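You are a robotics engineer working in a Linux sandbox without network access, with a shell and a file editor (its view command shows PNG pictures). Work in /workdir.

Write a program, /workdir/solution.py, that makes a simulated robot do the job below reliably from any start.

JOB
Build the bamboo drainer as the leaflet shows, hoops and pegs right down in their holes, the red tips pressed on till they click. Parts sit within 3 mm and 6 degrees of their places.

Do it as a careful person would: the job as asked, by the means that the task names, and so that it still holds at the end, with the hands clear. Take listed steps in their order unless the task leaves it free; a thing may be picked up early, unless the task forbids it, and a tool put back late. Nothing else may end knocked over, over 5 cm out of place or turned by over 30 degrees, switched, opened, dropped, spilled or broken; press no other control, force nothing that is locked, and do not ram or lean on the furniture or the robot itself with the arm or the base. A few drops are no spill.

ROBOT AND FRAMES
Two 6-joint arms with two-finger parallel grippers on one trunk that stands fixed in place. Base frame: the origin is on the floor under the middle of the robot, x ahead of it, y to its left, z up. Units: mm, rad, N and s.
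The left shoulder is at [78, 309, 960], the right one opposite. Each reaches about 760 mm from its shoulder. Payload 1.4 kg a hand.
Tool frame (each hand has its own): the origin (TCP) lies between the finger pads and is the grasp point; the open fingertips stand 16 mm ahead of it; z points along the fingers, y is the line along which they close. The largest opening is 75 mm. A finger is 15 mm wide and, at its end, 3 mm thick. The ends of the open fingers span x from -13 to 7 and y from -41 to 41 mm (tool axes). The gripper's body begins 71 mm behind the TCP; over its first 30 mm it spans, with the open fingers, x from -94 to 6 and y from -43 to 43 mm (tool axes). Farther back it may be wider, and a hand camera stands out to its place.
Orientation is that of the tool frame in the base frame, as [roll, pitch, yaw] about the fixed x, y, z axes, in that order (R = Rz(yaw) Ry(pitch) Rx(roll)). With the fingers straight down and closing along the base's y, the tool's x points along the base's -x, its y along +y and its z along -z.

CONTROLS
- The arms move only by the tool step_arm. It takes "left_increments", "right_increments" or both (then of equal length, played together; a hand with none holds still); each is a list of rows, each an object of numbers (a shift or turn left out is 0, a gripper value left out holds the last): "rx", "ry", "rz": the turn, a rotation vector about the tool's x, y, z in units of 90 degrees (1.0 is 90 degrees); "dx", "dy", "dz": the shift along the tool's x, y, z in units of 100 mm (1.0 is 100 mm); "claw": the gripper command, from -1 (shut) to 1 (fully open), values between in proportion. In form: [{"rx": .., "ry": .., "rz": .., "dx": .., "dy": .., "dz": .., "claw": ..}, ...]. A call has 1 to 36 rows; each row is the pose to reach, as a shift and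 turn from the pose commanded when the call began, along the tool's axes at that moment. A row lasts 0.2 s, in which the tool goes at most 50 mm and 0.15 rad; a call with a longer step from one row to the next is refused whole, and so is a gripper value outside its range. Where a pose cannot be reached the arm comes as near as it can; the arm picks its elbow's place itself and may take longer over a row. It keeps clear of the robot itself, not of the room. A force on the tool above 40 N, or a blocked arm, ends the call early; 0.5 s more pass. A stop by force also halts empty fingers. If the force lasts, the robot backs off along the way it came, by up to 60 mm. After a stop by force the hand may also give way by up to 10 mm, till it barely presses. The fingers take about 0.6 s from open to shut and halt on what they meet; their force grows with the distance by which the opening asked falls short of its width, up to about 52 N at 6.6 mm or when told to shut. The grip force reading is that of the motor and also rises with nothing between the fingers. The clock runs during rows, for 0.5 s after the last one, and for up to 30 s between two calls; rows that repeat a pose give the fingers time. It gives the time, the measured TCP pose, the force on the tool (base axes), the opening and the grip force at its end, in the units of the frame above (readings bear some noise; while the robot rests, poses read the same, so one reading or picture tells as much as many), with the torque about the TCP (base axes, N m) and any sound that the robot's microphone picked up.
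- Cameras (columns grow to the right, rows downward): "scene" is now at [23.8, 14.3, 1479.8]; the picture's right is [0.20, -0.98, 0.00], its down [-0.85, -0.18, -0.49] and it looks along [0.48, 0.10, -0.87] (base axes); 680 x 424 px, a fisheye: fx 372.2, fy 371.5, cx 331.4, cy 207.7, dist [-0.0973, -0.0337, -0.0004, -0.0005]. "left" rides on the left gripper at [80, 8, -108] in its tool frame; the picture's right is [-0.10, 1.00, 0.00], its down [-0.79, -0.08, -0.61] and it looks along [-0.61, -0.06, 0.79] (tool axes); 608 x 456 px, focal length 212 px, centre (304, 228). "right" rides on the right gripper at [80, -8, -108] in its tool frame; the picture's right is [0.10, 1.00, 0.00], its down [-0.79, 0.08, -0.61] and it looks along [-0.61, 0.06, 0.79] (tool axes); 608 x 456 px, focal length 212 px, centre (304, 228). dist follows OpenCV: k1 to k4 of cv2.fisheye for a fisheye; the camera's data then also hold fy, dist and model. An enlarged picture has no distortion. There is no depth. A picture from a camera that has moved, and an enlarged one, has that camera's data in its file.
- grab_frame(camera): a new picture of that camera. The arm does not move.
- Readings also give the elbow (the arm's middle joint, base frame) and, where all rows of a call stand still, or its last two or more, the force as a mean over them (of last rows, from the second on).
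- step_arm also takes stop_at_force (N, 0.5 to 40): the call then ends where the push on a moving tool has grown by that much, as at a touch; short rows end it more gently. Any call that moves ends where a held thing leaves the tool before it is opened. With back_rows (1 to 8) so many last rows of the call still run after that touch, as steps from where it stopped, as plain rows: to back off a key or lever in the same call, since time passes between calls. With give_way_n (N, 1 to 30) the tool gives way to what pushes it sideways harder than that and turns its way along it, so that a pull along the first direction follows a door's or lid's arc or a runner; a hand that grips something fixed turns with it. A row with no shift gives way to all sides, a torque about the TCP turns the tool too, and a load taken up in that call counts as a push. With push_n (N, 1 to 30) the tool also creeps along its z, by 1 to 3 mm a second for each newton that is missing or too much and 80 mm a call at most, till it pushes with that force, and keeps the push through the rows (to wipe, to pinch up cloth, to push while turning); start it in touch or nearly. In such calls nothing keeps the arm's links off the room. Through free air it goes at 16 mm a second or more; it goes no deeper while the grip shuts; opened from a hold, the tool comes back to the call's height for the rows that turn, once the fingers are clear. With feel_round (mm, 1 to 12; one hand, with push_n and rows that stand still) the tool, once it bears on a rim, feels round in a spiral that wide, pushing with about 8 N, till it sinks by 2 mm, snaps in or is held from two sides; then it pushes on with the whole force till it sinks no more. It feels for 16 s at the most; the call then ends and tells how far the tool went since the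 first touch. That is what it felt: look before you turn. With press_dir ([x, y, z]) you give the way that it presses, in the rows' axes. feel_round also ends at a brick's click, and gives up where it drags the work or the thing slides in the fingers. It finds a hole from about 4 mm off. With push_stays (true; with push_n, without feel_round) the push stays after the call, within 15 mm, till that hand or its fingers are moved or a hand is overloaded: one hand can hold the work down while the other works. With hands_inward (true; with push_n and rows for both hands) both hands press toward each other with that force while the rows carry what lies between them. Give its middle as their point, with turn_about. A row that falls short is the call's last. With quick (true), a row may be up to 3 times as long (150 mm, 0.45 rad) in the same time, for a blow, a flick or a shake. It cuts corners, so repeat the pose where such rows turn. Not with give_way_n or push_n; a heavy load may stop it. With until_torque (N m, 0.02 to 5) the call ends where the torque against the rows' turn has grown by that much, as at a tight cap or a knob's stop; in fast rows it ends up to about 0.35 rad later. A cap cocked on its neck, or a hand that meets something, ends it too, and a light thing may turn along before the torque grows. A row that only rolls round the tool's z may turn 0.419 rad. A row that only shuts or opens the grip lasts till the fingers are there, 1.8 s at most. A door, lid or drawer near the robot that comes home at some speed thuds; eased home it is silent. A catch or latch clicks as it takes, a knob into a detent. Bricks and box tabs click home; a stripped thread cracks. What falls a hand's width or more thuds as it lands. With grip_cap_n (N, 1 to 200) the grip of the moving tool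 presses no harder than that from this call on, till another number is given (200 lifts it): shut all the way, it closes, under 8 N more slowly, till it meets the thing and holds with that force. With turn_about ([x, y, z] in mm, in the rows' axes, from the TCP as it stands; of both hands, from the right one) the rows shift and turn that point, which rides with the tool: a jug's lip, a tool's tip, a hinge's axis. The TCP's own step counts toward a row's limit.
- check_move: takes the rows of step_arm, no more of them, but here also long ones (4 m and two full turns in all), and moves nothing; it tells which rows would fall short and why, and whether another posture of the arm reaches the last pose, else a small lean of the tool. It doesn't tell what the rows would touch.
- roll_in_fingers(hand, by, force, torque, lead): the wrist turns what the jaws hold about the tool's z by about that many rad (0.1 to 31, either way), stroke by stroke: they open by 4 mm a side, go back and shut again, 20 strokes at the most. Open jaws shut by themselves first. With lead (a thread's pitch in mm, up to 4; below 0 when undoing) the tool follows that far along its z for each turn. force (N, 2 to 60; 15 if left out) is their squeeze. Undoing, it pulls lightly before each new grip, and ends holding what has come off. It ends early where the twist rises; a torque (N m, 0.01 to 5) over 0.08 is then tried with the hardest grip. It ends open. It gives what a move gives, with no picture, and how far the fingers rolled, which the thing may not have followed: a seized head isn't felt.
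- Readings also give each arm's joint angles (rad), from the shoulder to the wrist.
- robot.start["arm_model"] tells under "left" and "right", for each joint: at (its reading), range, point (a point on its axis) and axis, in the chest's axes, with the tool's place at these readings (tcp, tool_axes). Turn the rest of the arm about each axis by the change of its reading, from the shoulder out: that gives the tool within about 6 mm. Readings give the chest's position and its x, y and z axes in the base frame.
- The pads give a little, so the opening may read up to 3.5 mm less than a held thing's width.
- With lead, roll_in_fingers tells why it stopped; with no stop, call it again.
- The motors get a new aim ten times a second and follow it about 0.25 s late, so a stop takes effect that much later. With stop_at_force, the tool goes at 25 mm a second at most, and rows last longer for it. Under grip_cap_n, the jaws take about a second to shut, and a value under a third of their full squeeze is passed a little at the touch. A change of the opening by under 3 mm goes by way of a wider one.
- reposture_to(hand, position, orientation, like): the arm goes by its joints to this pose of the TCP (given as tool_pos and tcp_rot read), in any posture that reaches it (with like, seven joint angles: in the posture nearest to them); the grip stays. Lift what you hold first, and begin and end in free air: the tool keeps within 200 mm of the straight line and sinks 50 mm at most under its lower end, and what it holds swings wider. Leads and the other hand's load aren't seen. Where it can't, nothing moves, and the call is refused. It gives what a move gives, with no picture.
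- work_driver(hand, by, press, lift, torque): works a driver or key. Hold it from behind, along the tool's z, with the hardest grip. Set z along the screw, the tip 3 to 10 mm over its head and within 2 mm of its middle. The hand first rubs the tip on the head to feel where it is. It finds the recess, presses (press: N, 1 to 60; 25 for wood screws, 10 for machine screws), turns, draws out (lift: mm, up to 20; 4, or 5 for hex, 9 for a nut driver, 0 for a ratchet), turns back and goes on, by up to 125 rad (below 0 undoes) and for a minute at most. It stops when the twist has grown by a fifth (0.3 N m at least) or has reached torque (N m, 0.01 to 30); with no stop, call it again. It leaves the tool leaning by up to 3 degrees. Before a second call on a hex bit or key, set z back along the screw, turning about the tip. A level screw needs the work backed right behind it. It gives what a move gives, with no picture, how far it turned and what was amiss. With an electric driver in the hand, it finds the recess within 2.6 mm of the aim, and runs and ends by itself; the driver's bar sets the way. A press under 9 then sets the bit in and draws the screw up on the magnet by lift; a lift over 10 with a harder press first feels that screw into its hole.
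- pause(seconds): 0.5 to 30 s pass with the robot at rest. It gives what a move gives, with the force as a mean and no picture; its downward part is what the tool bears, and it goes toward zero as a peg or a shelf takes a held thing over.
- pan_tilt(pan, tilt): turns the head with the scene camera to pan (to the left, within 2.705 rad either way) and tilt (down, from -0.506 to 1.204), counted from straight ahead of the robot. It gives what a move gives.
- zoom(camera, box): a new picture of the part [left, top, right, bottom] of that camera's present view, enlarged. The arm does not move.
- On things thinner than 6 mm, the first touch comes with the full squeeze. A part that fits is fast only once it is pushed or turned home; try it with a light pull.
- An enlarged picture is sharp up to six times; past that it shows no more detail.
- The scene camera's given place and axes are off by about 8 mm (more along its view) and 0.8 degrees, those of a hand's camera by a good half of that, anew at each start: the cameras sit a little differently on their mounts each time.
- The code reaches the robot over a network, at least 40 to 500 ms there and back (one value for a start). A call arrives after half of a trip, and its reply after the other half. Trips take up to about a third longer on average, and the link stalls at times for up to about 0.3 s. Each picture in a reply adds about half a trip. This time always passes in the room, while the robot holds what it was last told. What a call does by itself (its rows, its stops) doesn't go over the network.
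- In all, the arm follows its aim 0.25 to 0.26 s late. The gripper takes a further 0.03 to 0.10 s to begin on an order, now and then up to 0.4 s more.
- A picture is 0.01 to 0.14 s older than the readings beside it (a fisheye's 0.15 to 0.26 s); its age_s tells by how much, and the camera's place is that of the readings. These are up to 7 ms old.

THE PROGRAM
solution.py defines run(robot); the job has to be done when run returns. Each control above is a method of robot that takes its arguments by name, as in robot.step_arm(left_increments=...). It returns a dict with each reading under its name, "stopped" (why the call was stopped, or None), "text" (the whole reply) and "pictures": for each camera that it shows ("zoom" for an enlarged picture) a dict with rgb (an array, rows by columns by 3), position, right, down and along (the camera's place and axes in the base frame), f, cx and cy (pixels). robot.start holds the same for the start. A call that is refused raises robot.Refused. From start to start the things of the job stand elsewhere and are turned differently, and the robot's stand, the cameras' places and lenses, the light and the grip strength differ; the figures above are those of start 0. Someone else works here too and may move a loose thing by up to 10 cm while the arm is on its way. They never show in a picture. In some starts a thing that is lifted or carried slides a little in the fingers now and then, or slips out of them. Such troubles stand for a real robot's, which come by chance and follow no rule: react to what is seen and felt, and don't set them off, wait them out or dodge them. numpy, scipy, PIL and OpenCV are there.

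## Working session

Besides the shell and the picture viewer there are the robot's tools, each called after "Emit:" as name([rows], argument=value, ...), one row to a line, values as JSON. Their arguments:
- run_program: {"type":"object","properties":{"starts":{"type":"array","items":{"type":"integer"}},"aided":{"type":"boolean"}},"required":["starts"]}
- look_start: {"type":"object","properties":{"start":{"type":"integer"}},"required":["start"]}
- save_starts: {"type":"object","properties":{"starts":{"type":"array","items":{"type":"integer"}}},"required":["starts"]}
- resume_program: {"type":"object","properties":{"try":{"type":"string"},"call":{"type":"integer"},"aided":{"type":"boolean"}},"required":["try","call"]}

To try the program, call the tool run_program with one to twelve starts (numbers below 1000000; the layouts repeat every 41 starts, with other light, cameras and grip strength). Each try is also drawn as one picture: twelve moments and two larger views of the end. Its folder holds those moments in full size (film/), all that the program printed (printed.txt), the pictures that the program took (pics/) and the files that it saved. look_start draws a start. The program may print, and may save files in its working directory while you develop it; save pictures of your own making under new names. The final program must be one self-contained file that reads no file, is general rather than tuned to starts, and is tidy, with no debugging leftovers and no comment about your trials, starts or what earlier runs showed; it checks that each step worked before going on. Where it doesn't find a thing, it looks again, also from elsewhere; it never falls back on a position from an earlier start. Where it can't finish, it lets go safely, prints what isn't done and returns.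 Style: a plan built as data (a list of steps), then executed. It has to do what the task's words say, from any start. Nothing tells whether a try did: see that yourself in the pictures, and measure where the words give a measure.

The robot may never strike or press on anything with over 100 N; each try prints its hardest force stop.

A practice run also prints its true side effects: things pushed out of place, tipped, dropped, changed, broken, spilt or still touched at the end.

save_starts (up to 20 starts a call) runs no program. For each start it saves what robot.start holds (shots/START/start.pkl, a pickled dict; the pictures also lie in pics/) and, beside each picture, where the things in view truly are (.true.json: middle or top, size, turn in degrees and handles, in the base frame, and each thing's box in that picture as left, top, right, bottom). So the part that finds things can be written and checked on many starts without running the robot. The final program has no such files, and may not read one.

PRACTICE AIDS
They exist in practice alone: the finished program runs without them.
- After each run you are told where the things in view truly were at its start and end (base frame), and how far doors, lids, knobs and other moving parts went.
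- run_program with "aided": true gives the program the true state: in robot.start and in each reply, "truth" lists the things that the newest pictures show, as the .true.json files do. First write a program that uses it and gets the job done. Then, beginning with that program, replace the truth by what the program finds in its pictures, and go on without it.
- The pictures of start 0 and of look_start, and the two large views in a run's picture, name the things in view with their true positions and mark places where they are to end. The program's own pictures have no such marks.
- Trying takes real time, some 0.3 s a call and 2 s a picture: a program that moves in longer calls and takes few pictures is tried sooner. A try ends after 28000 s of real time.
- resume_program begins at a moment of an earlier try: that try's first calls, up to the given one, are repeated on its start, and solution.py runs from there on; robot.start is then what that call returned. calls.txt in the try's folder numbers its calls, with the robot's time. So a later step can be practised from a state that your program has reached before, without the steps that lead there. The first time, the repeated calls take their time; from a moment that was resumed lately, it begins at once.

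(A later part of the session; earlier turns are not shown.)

```bash
cd /workdir; cat dev/head.py dev/parts.py dev/hand.py dev/calib.py dev/build.sh dev/rec.py dev/dbg.py dev/sum.py dev/tries.py dev/tr.sh
```

```text
from collections import namedtuple
from copy import copy
from dataclasses import dataclass

import cv2
import numpy as np
from scipy.optimize import least_squares
from scipy.spatial import ConvexHull
from scipy.spatial.transform import Rotation


# ---------------------------------------------------------------- the drainer's parts

@dataclass(eq=False)
class Kind:
    """A kind of thing.  A part's frame lies in the middle of its lower end, a board's in that of its top face."""
    name: str
    solids: list
    tint: str                # its colour, and
    probes: list             # points at which that shows from above
    turns: int               # in how many ways it can be turned and still be the same
    height: float = 0.0
    width: float = 0.0       # between the fingers
    grips: tuple = ()        # heights at which it can be held
    in_fingers: float = 3.0  # how far ahead of the TCP it is held
    squeeze: float = 200.0   # N
    travel: float = 0.0      # how deep it goes into its place
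    feel: float = 3.0        # how widely it is circled to find the way in
    push: tuple = (0, 6)     # the least and the most with which it is pressed home (N)
    feet: tuple = ((0, 0, 0),)
    tumbles: tuple = ()      # the poses in which it may come to rest after a fall
    slots: tuple = ()        # the parts that come in it: kind, x, y, z


def upright_rod(bottom, top, radius, x=0.0, y=0.0, **more):
    return Rod([x, y, bottom], [x, y, top], radius, **more)


def tumbled(height, radius, tilt=90, roll=0):
    """The pose of a part that is tilted by so many degrees and rests on the level with its middle over the origin."""
    tilt, roll = np.radians([tilt, roll])
    return frame(rot_about('y', tilt) @ rot_about('z', roll),
                 (-height / 2 * np.sin(tilt), 0, radius * np.sin(tilt) - min(height * np.cos(tilt), 0)))


ROUND = 36
BOARD_THICKNESS, PACKING_THICKNESS = 25.0, 20.0
NUB_LENGTH, TENON_LENGTH, LEG_LENGTH, CUP_FLOOR, HALF_SPAN = 8.0, 16.0, 18.0, 4.0, 45.0

# On the base, whose ring lies toward +x.
HOOP_ROWS = (-138.15, -106.15, -74.15, -42.15)
LONG_PEG_HOLES = ((4.65, 52.15), (71.65, 52.15))
SHORT_PEG_HOLES = ((4.65, -47.85), (71.65, -47.85))
RING_MIDDLE, RING_HEIGHT = (123.5, 2.2), 12.0
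HOLES = np.array([(x, side * HALF_SPAN, 0.0) for x in HOOP_ROWS for side in (1, -1)]
                 + [(x, y, 0.0) for x, y in LONG_PEG_HOLES + SHORT_PEG_HOLES])
BOARD = box((-163.5, 163.5), (-84.0, 84.0), (-BOARD_THICKNESS, 0.0))
RING = upright_rod(0.0, RING_HEIGHT, 33.4, *RING_MIDDLE, bore=30.1, rims='ab')
MOUTHS = [upright_rod(-0.01, 0.0, radius, x, y, rims='b') for (x, y, _), radius in zip(HOLES, [2.9] * 8 + [4.9] * 4)]


def hoop(name, height):
    bar, corner = height - 3.0, 14.0
    bend = np.linspace(0, np.pi / 2, 5)
    half = [(HALF_SPAN, 2.5)] + list(zip(HALF_SPAN - corner * (1 - np.cos(bend)), bar - corner * (1 - np.sin(bend))))
    line = [(0, y, z) for y, z in half] + [(0, -y, z) for y, z in half[::-1]]
    solids = [Rod(a, b, 2.95, rims='ab', bend=True) for a, b in zip(line, line[1:])]
    solids += [upright_rod(0.0, 2.5, 1.7, y=y, radius_b=2.95, rims='ab') for y in (HALF_SPAN, -HALF_SPAN)]
    return Kind(name, solids, 'grey', [(0, y, bar) for y in (-20, 20)], 2, height, width=6.0, grips=(bar,),
                in_fingers=-5.0, travel=LEG_LENGTH, feel=6.0, push=(6, 15),
                feet=((0, HALF_SPAN, 0), (0, -HALF_SPAN, 0)),
                tumbles=[tumbled(height, 3.0, tilt) for tilt in (90, 70, 50, 35, 20)])


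def peg(name, height):
    shoulder = height - NUB_LENGTH
    solids = [upright_rod(0.0, 2.5, 3.6, radius_b=4.9, rims='a'), upright_rod(2.5, TENON_LENGTH, 4.9, rims='a'),
              upright_rod(TENON_LENGTH, shoulder, 6.85, rims='ab'), upright_rod(shoulder, height - 2, 3.9),
              upright_rod(height - 2, height, 3.9, radius_b=3.05, rims='b')]
    return Kind(name, solids, 'bamboo', [(0, 0, 35), (0, 0, shoulder - 12)], ROUND, height, width=14.0,
                grips=(shoulder - 24, shoulder - 14), travel=TENON_LENGTH, feel=6.0, push=(6, 15),
                tumbles=[tumbled(height, 6.85)])


TALL_HOOP, LOW_HOOP = hoop('tall hoop', 115.3), hoop('low hoop', 79.7)
LONG_PEG, SHORT_PEG = peg('long peg', 133.0), peg('short peg', 93.0)
CUP = Kind('cup', [upright_rod(CUP_FLOOR, 90.0, 29.0, bore=26.6, rims='b'),
                   upright_rod(0.0, CUP_FLOOR, 29.0, bore=0.1, rims='a')],
           'red', [(15, 0, 88), (-15, 0, 88), (0, 15, 88), (0, -15, 88)], ROUND, 90.0, width=58.0, grips=(64.0, 78.0),
           in_fingers=0.0, squeeze=20.0, travel=RING_HEIGHT, tumbles=[tumbled(90.0, 29.0), tumbled(90.0, 29.0, 180)])
DIVIDER = Kind('divider', [box((-25, 25), (-1.15, 1.15), (0, 80), 'all'), box((-1.15, 1.15), (-25, 25), (0, 80), 'all'),
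                           upright_rod(80.0, 108.5, 6.9, rims='ab')],
               'grey', [(0, 0, z) for z in (60, 80, 100)], 4, 110.0, width=14.0, grips=(97.0, 103.0),
               in_fingers=5.0, travel=CUP.height - CUP_FLOOR, tumbles=[tumbled(110.0, 18.5, roll=45)])
TIP = Kind('red tip', [upright_rod(0.0, 1.25, 7.6), upright_rod(-0.01, 0.0, 4.0, rims='a'),
                       upright_rod(1.25, 16.3, 8.88, rims='a'), upright_rod(16.3, 19.2, 8.88, radius_b=7.48, rims='b')],
           'red', [(0, 0, 6), (3, 3, 16), (-3, -3, 16)], ROUND, 19.2, width=17.7, grips=(15.0,), in_fingers=7.0,
           travel=NUB_LENGTH, feel=2.0, push=(15, 15), tumbles=[tumbled(19.2, 8.88), tumbled(19.2, 8.88, 180)])
BASE = Kind('base', [BOARD, RING] + MOUTHS, 'red',
            [(RING_MIDDLE[0] + x, RING_MIDDLE[1] + y, 10) for x, y in ((32, 0), (-32, 0), (0, 32), (0, -32))], 1)
PACKINGS = [
    Kind('hoop packing', [box((-94.5, 94.5), (-129.5, 129.5), (-PACKING_THICKNESS, 0.0))], 'grey', [], 1,
         slots=[(kind, x, -60, -17) for kind, x in zip((LOW_HOOP, TALL_HOOP) * 2, (-66, -22, 22, 66))]),
    Kind('peg packing', [box((-74.5, 74.5), (-129.5, 129.5), (-PACKING_THICKNESS, 0.0))], 'grey', [], 1,
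         slots=[(kind, x, y, -16) for kind, y in ((LONG_PEG, 85), (SHORT_PEG, 20)) for x in (-35, 35)]),
]
LOOSE_PARTS = [CUP, DIVIDER, TIP, TIP, TIP, TIP]


# ---------------------------------------------------------------- the plan

# number: the leaflet's step; spot: where the part's lower end comes to lie, in the base's frame.
Step = namedtuple('Step', 'number kind spot')
LEAFLET = (
    [Step(2, TALL_HOOP, (x, 0.0, -LEG_LENGTH)) for x in HOOP_ROWS[:2]]
    + [Step(3, LOW_HOOP, (x, 0.0, -LEG_LENGTH)) for x in HOOP_ROWS[2:]]
    + [Step(4, CUP, (*RING_MIDDLE, 0.0)), Step(5, DIVIDER, (*RING_MIDDLE, CUP_FLOOR))]
    + [Step(6, LONG_PEG, (x, y, -TENON_LENGTH)) for x, y in LONG_PEG_HOLES]
    + [Step(7, SHORT_PEG, (x, y, -TENON_LENGTH)) for x, y in SHORT_PEG_HOLES]
    + [Step(8, TIP, (x, y, kind.height - TENON_LENGTH - NUB_LENGTH))
       for kind, holes in ((LONG_PEG, LONG_PEG_HOLES), (SHORT_PEG, SHORT_PEG_HOLES)) for x, y in holes])


# ---------------------------------------------------------------- the hand's shape (tool frame)

FULL_OPENING, FINGER_END = 75.0, 16.0
FINGER_SECTIONS = ((FINGER_END, -6.5, 3.0), (-10.0, -30.0, 6.0), (-71.0, -100.0, 24.0))  # z, back edge, thickness
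FINGER_FRONT = 6.5
PALM = [box((-97, 6), (-43, 43), (-101, -71), None), Rod([-44, 0, -101], [-44, 0, -150], 31.0),
        box((-97, -60), (-20, 20), (-150, -101), None), Rod([-79, 0, -166], [-9, 0, -166], 34.0),
        Rod([-44, 0, -150], [-44, 0, -260], 42.0), box((-15, 80), (-14, 14), (-128, -114), None)]


def fingers(narrow, wide=None):
    """The room that the fingers take up between two openings."""
    wide = narrow if wide is None else wide
    return [Block([(x, side * y, z) for z, back, thickness in sections for x in (back, FINGER_FRONT)
                   for y in (narrow / 2, wide / 2 + thickness)])
            for side in (-1, 1) for sections in (FINGER_SECTIONS[:2], FINGER_SECTIONS[1:])]


def camera_housing(mount):
    return Block(carry(mount, box((-13, 13), (-13, 13), (-26, 0)).corners))


# ---------------------------------------------------------------- getting to know an arm

FIXES = 8
CHANCE = np.random.default_rng(0)
FINGER_OUTLINE = np.array([(6.5, 45.3, -10.0), (6.5, 40.7, 15.5), (6.5, 39.8, 16.6), (6.5, 37.6, 15.2),
                           (-3.7, 37.5, 15.2), (-16.5, 37.5, 1.5), (-24.0, 37.5, -10.0)])    # of an open finger
FINGERTIPS = FINGER_OUTLINE[2] * [[1, 1, 1], [1, -1, 1]]


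def lookouts(model, base, ceiling, count):
    """Joint angles, far apart, at which the hand keeps well above the table and sees the base's holes."""
    toward = np.arctan2(*(base[:3, 3] - model.root)[1::-1])
    q = CHANCE.uniform([toward - 0.7, -0.2, -0.9, -1.5, -0.7, -1.0], [toward + 0.9, 1.0, 0.6, -0.15, 0.7, 1.0],
                       (20000, 6))
    q[:, 0] = toward + (q[:, 0] - toward) * np.sign(model.root[1])
    tools, holes = model.forward(q), carry(base, HOLES)
    seen = carry(inv(tools @ model.mount), holes)
    height = carry(tools, model.mount[:3, 3])[:, 2] - base[2, 3]
    good = ((np.abs(seen[..., :2]) < 0.8 * HAND_VIEW * seen[..., 2:]).all((1, 2))
            & (np.linalg.norm(seen, axis=2).max(1) < np.minimum(520, 2.1 * height))
            & (tools[:, 0, 3] > model.root[0] + 190) & (tools[:, 0, 3] < base[0, 3] + 60))
    hand = model.shell[:-2] + fingers(FULL_OPENING)
    q = np.array([angles for angles, T in zip(q[good][:400], tools[good])
                  if lowest(hand + model.shell[-1:], T) > ceiling
                  and hidden([Body(hand, T)], carry(T, model.mount[:3, 3]), holes).sum() <= 1]).reshape(-1, 6)
    chosen = list(q[np.argsort(np.linalg.norm(q - q.mean(0), axis=1))[:1]])
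    while 0 < len(chosen) < count:
        chosen.append(q[np.linalg.norm(q[:, None] - chosen, axis=2).min(1).argmax()])
    return chosen


def mount_from_fingers(views, mount):
    """The camera's pose in the tool frame, from like pictures of the open fingers before different things; or None."""
    lines = [line for outline in (FINGER_OUTLINE, FINGER_OUTLINE * [1, -1, 1]) for line in zip(outline, outline[1:])]
    blend = {'rgb': np.mean([view.rgb for view in views], 0), 'f': views[0].f,
             **dict(zip(('cx', 'cy'), views[0].centre))}
    fit = align(View(blend, mount), Body([Block(PALM[0].corners, lines)], np.eye(4)), [],
                own_axes(inv(mount), doubt((4.0, 4.0, 8.0), 0.5)), mount[:3, 3], tries=600)
    return inv(fit.T) @ mount if fit.support > 0.85 else None


def calibrate(arm, bench):
    """Looks at the bare base from several postures to learn where the camera and the fingers truly are."""
    arm.model = model = Model(arm.robot.start, arm.side)
    base, ceiling, finger_views, mount = bench.base.T, bench.ceiling() + 40.0, [], None
    for q in lookouts(model, base, ceiling, 2 * FIXES):
        arm.travel(q, ceiling, opening=FULL_OPENING)
        arm.drive([arm.aim])
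        view = arm.view(carry(base, HOLES), 25.0 + 45.0 / (1 + len(model.fixes)))
        seen = base_from_holes(view, base[2, 3])
        if seen is not None:
            model.learn(arm.q, base @ inv(seen) @ view.T)
        if mount is None:
            finger_views.append(arm.view(carry(arm.tool, FINGERTIPS), 22.0))
            mount = mount_from_fingers(finger_views, model.told_mount) if len(finger_views) >= 4 else None
        if mount is not None:
            model.mount, model.shell = mount, PALM + [camera_housing(mount)]
            if len(model.fixes) >= FIXES:
                break
    arm.park(ceiling)
    bench.review()
    if mount is None or len(model.fixes) < FIXES:
        raise Trouble(f'the {arm.side} hand could not make out the base or its own fingers')
    if np.abs(carry(bench.base.T, HOLES) - carry(base, HOLES)).max() > 5.0:
        raise Trouble('the base has been moved')
#!/bin/bash
cd /workdir; for f in $(cat dev/order.txt) "$@"; do cat dev/$f.py; done > solution.py; python3 -c "import runpy; runpy.run_path('solution.py')"


# ---------------------------------------------------------------- dev recorder
import pickle as _pk, time as _tm
class Rec:
    def __init__(self, robot):
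        self._r = robot; self.start = robot.start; self.Refused = robot.Refused; self.log = []; self.npic = 0; self.notes = []
        self.log.append(('start', {}, self._strip(robot.start, False)))
    def _strip(self, r, count=True):
        o = {k: v for k, v in r.items() if k != 'pictures'}
        o['pictures'] = {}
        for c, p in r.get('pictures', {}).items():
            o['pictures'][c] = {k: v for k, v in p.items() if k != 'rgb'}
            if count:
                o['pictures'][c]['n'] = p['n'] = self.npic; self.npic += 1
        return o
    def __getattr__(self, name):
        f = getattr(self._r, name)
        def call(**kw):
            try:
                r = f(**kw)
            except self.Refused as e:
                self.log.append((name, kw, {'refused': str(e)})); raise
            self.log.append((name, kw, self._strip(r)))
            return r
        return call
    def note(self, *a):
        self.notes.append((len(self.log) - 1,) + a)
    def save(self):
        _pk.dump({'log': self.log, 'notes': self.notes}, open('log.pkl', 'wb'))


# ---------------------------------------------------------------- dev tracing
import traceback as _tb
_R = None; _T = []; _Q = [0]
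def _say(*a): _T.append('%3d ' % len(_R.log) + ' '.join(str(x) for x in a))
def _f(v, n=1): return '[' + ' '.join('%.*f' % (n, x) for x in np.ravel(v)) + ']'
def _g(g): return _f(g[:3]) + _f(np.degrees(g[3:]))
_view_init = View.__init__
def _vi(self, picture, T): _view_init(self, picture, T); self.n = picture.get('n')
View.__init__ = _vi
_align = align
def align(view, body, others, likely, pivot=(0, 0, 0), tries=150, swell=0.08):
    f = _align(view, body, others, likely, pivot, tries, swell)
    if not _Q[0]: _R.note('fit', view.n, view.outline(body.at(f.T), others)[1].astype(np.float32), f.support, f.T, body.T, view.T)
    if _Q[0]: return f
    if tries > 100 and _H[0] is not None: _R.note('ctx', view.n, _H[0].kind.name, _H[0].arm.tool, _H[0].arm.opening, likely, pivot)
    if tries > 100:
        P = frame(None, pivot)
        _say('   fit pic', view.n, 'solids', len(body.solids), 'sup %.2f n %d' % (f.support, f.count), 'moved', _g(gap(body.T @ P, f.T @ P)))
    return f
def _wrap(cls, name, after=None, before=None):
    f = getattr(cls, name)
    def g(self, *a, **k):
        if before: before(self, *a, **k)
        r = f(self, *a, **k)
        if after: after(self, r, *a, **k)
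        return r
    setattr(cls, name, g)
_H = [None, None]
_fit0 = Track.fit
def _fit(t, view, others, drift, carrier=np.eye(4)):
    _Q[0] = _H[0] is not None and t is _H[0].held and drift[0, 0] > 1
    try: return _fit0(t, view, others, drift, carrier)
    finally: _Q[0] = 0
Track.fit = _fit
def _acc(t, fit, carrier=np.eye(4)):
    g = gap(carrier @ t.T @ frame(None, t.pivot), fit.T @ frame(None, t.pivot))
    if _H[0] is not None and t is _H[0].held and np.linalg.norm(g[:3]) > 2.5: _say('  SLID', _g(g), 'sup %.2f' % fit.support)
_wrap(Track, 'accept', before=_acc)
_wrap(Bench, 'search', after=lambda b, r, t, m, reach, eye: _R and len(_R.log) > 75 and _say(' SEARCH', t.kind.name, reach, type(eye).__name__, r is not None and _f(carry(r, t.kind.height / 2 * UP), 0) + _f(r[:3, 2])))
def _slack(a, *x, **k):
    over = np.abs(a.strain - a.sag) > SLACK
    if over.any(): _say('  slack', np.flatnonzero(over), _f((a.strain - a.sag) / FRICTION))
_wrap(Arm, 'follow', before=_slack)
def _off():
    h, seat = _H
    return _g(h.offset(seat)) if h is not None and h.held is not None and seat is not None else ''
def _lean(T): return '%.0f' % np.degrees(np.arccos(min(1, -T[2, 2])))
def _take(h): _H[:] = h, None; _say('TAKE', h.kind.name, _f(h.part.middle, 0), 'lean', _lean(h.grasp), h.arm.side, '' if stands(h.part.T) else 'TUMBLED ' + _f(h.part.T[:3, 2]))
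_wrap(Handler, 'take', before=_take)
_wrap(Handler, 'deliver', before=lambda h, p: (_H.__setitem__(1, None), _say('FIT', _f(p.pose[:3, 3]), p.holder and p.holder.kind.name, _f(p.pose[:3, 2]))))
def _enter(h, seat, aside): _H[:] = h, seat; _say(' enter lean', _lean(h.arm.tool), _off())
_wrap(Handler, 'enter', before=_enter, after=lambda h, r, *a: _say('  corr', _f(r), 'bias', _f(h.bias)))
def _truth(h):
    t = next((r['truth'] for _, _, r in _R.log[::-1] if 'truth' in r), None)
    if not t or h.held is None: return ''
    me = carry(h.arm.tool @ h.held.T, h.kind.height / 2 * UP); key = h.kind.name.split()[-1]
    mine = [x for x in t if x['name'].split()[-1] == key]
    if not mine: return ''
    x = min(mine, key=lambda x: np.linalg.norm(x['centre'] - me))
    b = _R.start['truth']; b = next((y for y in b if y['name'] == 'drainer base'), None)
    if b is None: return ''
    c = np.array(b['centre']) + [0, 0, 7]; seen = h.as_seen(h.bench.base.T)
    T = seen @ inv(frame(h.bench.base.T[:3, :3], c))
    return 'ERR ' + _f(me - carry(T, x['centre'])) + ' tilt true %s mine %.0f' % (x['tilt'], np.degrees(np.arccos(min(1, (h.arm.tool @ h.held.T)[2, 2]))))
_wrap(Handler, 'look', after=lambda h, r, *a, **k: h.held is not None and _say('  look', _off(), _truth(h)))
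_wrap(Arm, 'settle', after=lambda a, r, goal, point, *x, **k: _say('  settle', r, _g(gap(goal @ frame(None, point), a.tool @ frame(None, point)))))
_wrap(Arm, 'go', after=lambda a, r, *x, **k: _off() and _say('  go', _off(), 'F', _f(a.reply[a.side + '_force'], 0)))
_wrap(Arm, 'spiral', after=lambda a, r, *x, **k: _say('  wriggle', _off(), 'F', _f(a.reply[a.side + '_force'], 0)))
_wrap(Arm, 'bear', after=lambda a, r, q, lag, p, force: _say('  bear', force, _off(), 'F', _f(a.reply[a.side + '_force'], 0)))
_wrap(Arm, 'set_opening', after=lambda a, r, *x, **k: _say('  opening', a.opening, 'grip', a.reply[a.side + '_grasp_force']))
_wrap(Handler, 'seen_in_place', after=lambda h, r, view, seat: _say(' SEEN', h.kind.name, None if r is None else _g(gap(seat, r))))
_wrap(Handler, 'put_back', before=lambda h: _say(' PUT BACK'))
def _tr(self, *a): Exception.__init__(self, *a); _R and _say(' retreat Trouble:', *a)
Trouble.__init__ = _tr
def _read(a, r, reply):
    t = [l for l in reply['text'].split('\n') if l and not l.startswith(('left', 'right', 'time', 'chest', 'head', 'stops so far'))]
    if _R and len(_R.log) > 1 and (t or reply.get('stopped')): _say('  !!', t, reply.get('stopped'))
_wrap(Arm, 'read', after=_read)
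work = run
def run(robot):
    global _R
    _R = Rec(robot)
    try:
        work(_R)
    except Exception:
        _say(_tb.format_exc()[-1500:]); print(_T[-1].strip().split('\n')[-1])
    finally:
        _R.save(); open('trace.txt', 'w').write('\n'.join(_T) + '\n')
import sys,re,glob
for d in sorted(glob.glob('/workdir/runs/'+sys.argv[1]+'*')):
    out=[]; L=open(d+'/trace.txt').read().split('\n')
    for l in L:
        if 'TAKE' in l: out.append('\n  '+l.split()[0]+' '+l.split('TAKE')[1].split('[')[0].strip()+':')
        elif ' enter' in l: out.append('e'+l.split('lean')[1].split()[0])
        elif 'SEEN' in l:
            v=re.findall(r'-?\d+\.\d',l); out.append('(%s|%s,%s)'%(v[2],v[3],v[4]) if v else '(None)')
        elif 'SLID' in l or 'SEARCH' in l or 'PUT BACK' in l: out.append(' '.join(l.split()))
        elif '!!' in l: out.append(l.split()[0]+l.split('!!')[1][:150])
        elif 'retreat' in l and 'Trouble' in l: out.append(l.split()[0]+' T:'+l.split('Trouble:')[1])
    txt=' '.join(out)
    if len(sys.argv)>2: txt='\n'.join(x for x in txt.split('\n') if re.search(r" T:|SLID|SEARCH|None|\['|e\d+ .*e\d+ .*e\d+",x.replace("['heard: snap'] None","")))
    print(d.split('/')[-1],txt)
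    if any('Traceback' in l for l in L): print('   ',' / '.join(x.strip() for x in L[-6:]))
import sys,glob,re,collections
R=collections.defaultdict(list)
for a in sys.argv[1:]:
  for d in sorted(glob.glob('runs/'+a+'*')):
    k=None
    for l in open(d+'/trace.txt'):
        if 'TAKE' in l: k=l.split('TAKE')[1].split('[')[0].strip(); R[k].append(0)
        elif ' enter' in l: R[k][-1]+=1
for k,v in R.items(): print(k,sorted(collections.Counter(v).items()))
#!/bin/bash
# tr.sh RUN from to : trace without fits
awk -v a=$2 -v b=$3 '$1>=a && $1<=b' /workdir/runs/$1/trace.txt | grep -v "${4:-fit pic}" | cut -c1-120
```

Emit:
run_program(starts=[10,12], aided=true)

```text
start 10: the program ran to its end; ended at 1352 s after 763 calls; force stops 0; side effects: none; picture: runs/026_start10/film.png
truly, at the start (base frame, mm): drainer base middle [483.0, 67.0, 758.0], turned -91.0 degrees; tall plate hoop middle [458.0, 393.0, 801.0], turned -81.0 degrees; tall plate hoop middle [471.0, 306.0, 801.0], turned -81.0 degrees; low plate hoop middle [451.0, 437.0, 783.0], turned -81.0 degrees; low plate hoop middle [465.0, 350.0, 783.0], turned -81.0 degrees; cutlery cup middle [557.0, 435.0, 805.0], turned -162.0 degrees; long cup peg middle [569.0, -182.0, 810.0], turned -82.0 degrees; long cup peg middle [579.0, -251.0, 810.0], turned -82.0 degrees; short cup peg middle [505.0, -192.0, 790.0], turned -82.0 degrees; short cup peg middle [515.0, -261.0, 790.0], turned -82.0 degrees; peg tip middle [440.0, -201.0, 770.0], turned 98.0 degrees; peg tip middle [446.0, -301.0, 770.0], turned -30.0 degrees; peg tip middle [402.0, -207.0, 770.0], turned 63.0 degrees; peg tip middle [410.0, -309.0, 770.0], turned 104.0 degrees; hoop packing middle [521.0, 381.0, 750.0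], turned -81.0 degrees; peg packing middle [490.0, -229.0, 750.0], turned -82.0 degrees
truly, at the end (base frame, mm): drainer base middle [483.0, 67.0, 758.0], turned -91.0 degrees; tall plate hoop middle [486.0, 174.0, 805.0], turned -91.0 degrees; tall plate hoop middle [486.0, 205.0, 805.0], turned -91.0 degrees; low plate hoop middle [485.0, 141.0, 787.0], turned -91.0 degrees; low plate hoop middle [484.0, 109.0, 787.0], turned -91.0 degrees; cutlery cup middle [483.0, -58.0, 810.0], turned 98.0 degrees; cup divider middle [484.0, -58.0, 824.0], turned 89.0 degrees; long cup peg middle [533.0, -6.0, 814.0], turned -91.0 degrees; long cup peg middle [535.0, 61.0, 814.0], turned -41.0 degrees; short cup peg middle [434.0, -4.0, 794.0], turned 154.0 degrees; short cup peg middle [435.0, 63.0, 794.0], turned 169.0 degrees; peg tip middle [535.0, 61.0, 883.0], turned 179.0 degrees; peg tip middle [533.0, -6.0, 883.0], turned -31.0 degrees; peg tip middle [434.0, -4.0, 843.0], turned 104.0 degrees; peg tip middle [435.0, 63.0, 843.0], turned -167.0 degrees
Once more: the hand does not see the red tip where it was.
The drainer is built.

start 12: the program ran to its end; ended at 1447 s after 797 calls; force stops 0; side effects: none; picture: runs/026_start12/film.png
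truly, at the start (base frame, mm): drainer base middle [529.0, -75.0, 758.0], turned 99.0 degrees; tall plate hoop middle [421.0, 264.0, 801.0], turned -87.0 degrees; tall plate hoop middle [426.0, 176.0, 801.0], turned -87.0 degrees; low plate hoop middle [419.0, 308.0, 783.0], turned -87.0 degrees; low plate hoop middle [424.0, 220.0, 783.0], turned -87.0 degrees; cutlery cup middle [522.0, 305.0, 805.0], turned 53.0 degrees; cup divider middle [560.0, 204.0, 815.0], turned -87.0 degrees; long cup peg middle [571.0, -370.0, 810.0], turned -95.0 degrees; long cup peg middle [565.0, -440.0, 810.0], turned -95.0 degrees; short cup peg middle [506.0, -364.0, 790.0], turned -95.0 degrees; short cup peg middle [500.0, -434.0, 790.0], turned -95.0 degrees; peg tip middle [441.0, -358.0, 770.0], turned 85.0 degrees; peg tip middle [438.0, -442.0, 770.0], turned 66.0 degrees; peg tip middle [390.0, -353.0, 770.0], turned 85.0 degrees; peg tip middle [383.0, -423.0, 770.0], turned 85.0 degrees; peg packing middle [483.0, -397.0, 750.0], turned -95.0 degrees
truly, at the end (base frame, mm): drainer base middle [529.0, -75.0, 758.0], turned 99.0 degrees; tall plate hoop middle [551.0, -212.0, 805.0], turned -81.0 degrees; tall plate hoop middle [547.0, -180.0, 805.0], turned -81.0 degrees; low plate hoop middle [536.0, -117.0, 787.0], turned -81.0 degrees; low plate hoop middle [541.0, -148.0, 787.0], turned -81.0 degrees; cutlery cup middle [507.0, 46.0, 810.0], turned 170.0 degrees; cup divider middle [508.0, 46.0, 824.0], turned -81.0 degrees; long cup peg middle [466.0, -13.0, 814.0], turned -51.0 degrees; long cup peg middle [477.0, -79.0, 814.0], turned -50.0 degrees; short cup peg middle [576.0, -62.0, 794.0], turned -31.0 degrees; short cup peg middle [565.0, 4.0, 794.0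], turned -48.0 degrees; peg tip middle [576.0, -62.0, 843.0], turned 64.0 degrees; peg tip middle [565.0, 4.0, 843.0], turned 95.0 degrees; peg tip middle [466.0, -13.0, 883.0], turned 94.0 degrees; peg tip middle [477.0, -79.0, 884.0], turned 94.0 degrees
The drainer is built.
```

```bash
cd /workdir; python3 dev/sum.py 026; python3 dev/tries.py 026; grep -c slack runs/026*/trace.txt
```

```text
026_start10 
  84 tall hoop: e8 (0.0|-1.0,0.4) (-0.9|1.7,-0.0) 
  130 tall hoop: e11 (-0.6|0.2,0.3) (-0.4|-0.3,0.1) 
  167 low hoop: e11 (0.4|-0.6,0.4) (0.2|-0.1,0.2) 
  211 low hoop: e18 (2.3|-0.1,0.2) (0.3|-0.1,0.9) (0.7|2.3,-0.1) 
  265 cup: 277 SLID [1.4 2.2 0.8][-0.2 -0.1 -0.0] sup 0.80 e26 (0.2|-0.1,-0.2) (-0.2|0.1,0.3) 
  305 divider: e34 (0.5|0.0,-0.3) (0.7|0.2,-0.0) 
  349 long peg: e39 (-0.3|-0.1,0.6) (0.5|0.3,-0.3) 
  390 long peg: e30 (-1.3|0.5,0.1) (-1.3|-0.3,0.2) 
  433 short peg: e11 (1.5|-0.1,1.6) (1.4|0.3,1.9) (0.0|0.5,0.4) 
  494 short peg: 508 SLID [0.4 -3.0 0.8][-0.8 -0.2 -0.1] sup 0.81 e1 e1 (-1.3|0.3,0.7) (-0.5|0.2,0.4) 
  568 red tip: 574 T: the hand does not see the red tip where it was 577 SEARCH red tip 130.0 Arm [398 -267 768][0.0 0.0 1.0] 
  582 red tip: e39 614 ['heard: snap'] None 
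  624 red tip: e30 659 ['heard: snap'] None 
  667 red tip: e20 697 ['heard: snap'] None 
  707 red tip: e5 e5 758 ['heard: snap'] None
026_start12 
  98 tall hoop: e60 138 ['stopped in row 1 (left hand): the arm was blocked; the commanded pose is now the measured one'] stopped in row 1 (left hand): the arm was blocked;  138 T: stopped in row 1 (left hand): the arm was blocked (1.3|0.6,0.5) (-0.5|-1.5,-0.3) 
  150 tall hoop: e51 (0.1|1.0,0.6) (-0.2|-0.1,0.2) 
  196 low hoop: e47 (0.2|2.3,0.3) (0.3|-0.1,-0.0) 
  244 low hoop: e40 (0.6|0.5,0.2) (0.2|-0.2,-0.1) 
  289 cup: e11 (-1.5|0.1,-0.2) (-1.9|-0.0,-0.3) 
  335 divider: e30 (0.5|-0.6,-0.3) (0.5|0.1,0.2) 
  376 long peg: e21 e20 e21 (-0.9|-0.2,0.1) (0.0|0.3,-0.0) 
  467 long peg: e21 (-1.1|-0.1,0.1) (-1.5|-0.2,0.5) 
  513 short peg: e36 e37 (0.3|-0.4,0.1) (-0.1|-0.7,0.5) 
  586 short peg: e31 (-1.0|0.8,-1.0) (-0.9|-0.1,0.1) 
  632 red tip: e35 666 ['heard: snap'] None 
  676 red tip: e31 706 ['heard: snap'] None 
  715 red tip: e10 752 ['heard: snap'] None 
  760 red tip: e15 792 ['heard: snap'] None
tall hoop [(1, 4)]
low hoop [(1, 4)]
cup [(1, 2)]
divider [(1, 2)]
long peg [(1, 3), (3, 1)]
short peg [(1, 2), (2, 2)]
red tip [(0, 1), (1, 7), (2, 1)]
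runs/026_start10/trace.txt:57
runs/026_start12/trace.txt:91
```

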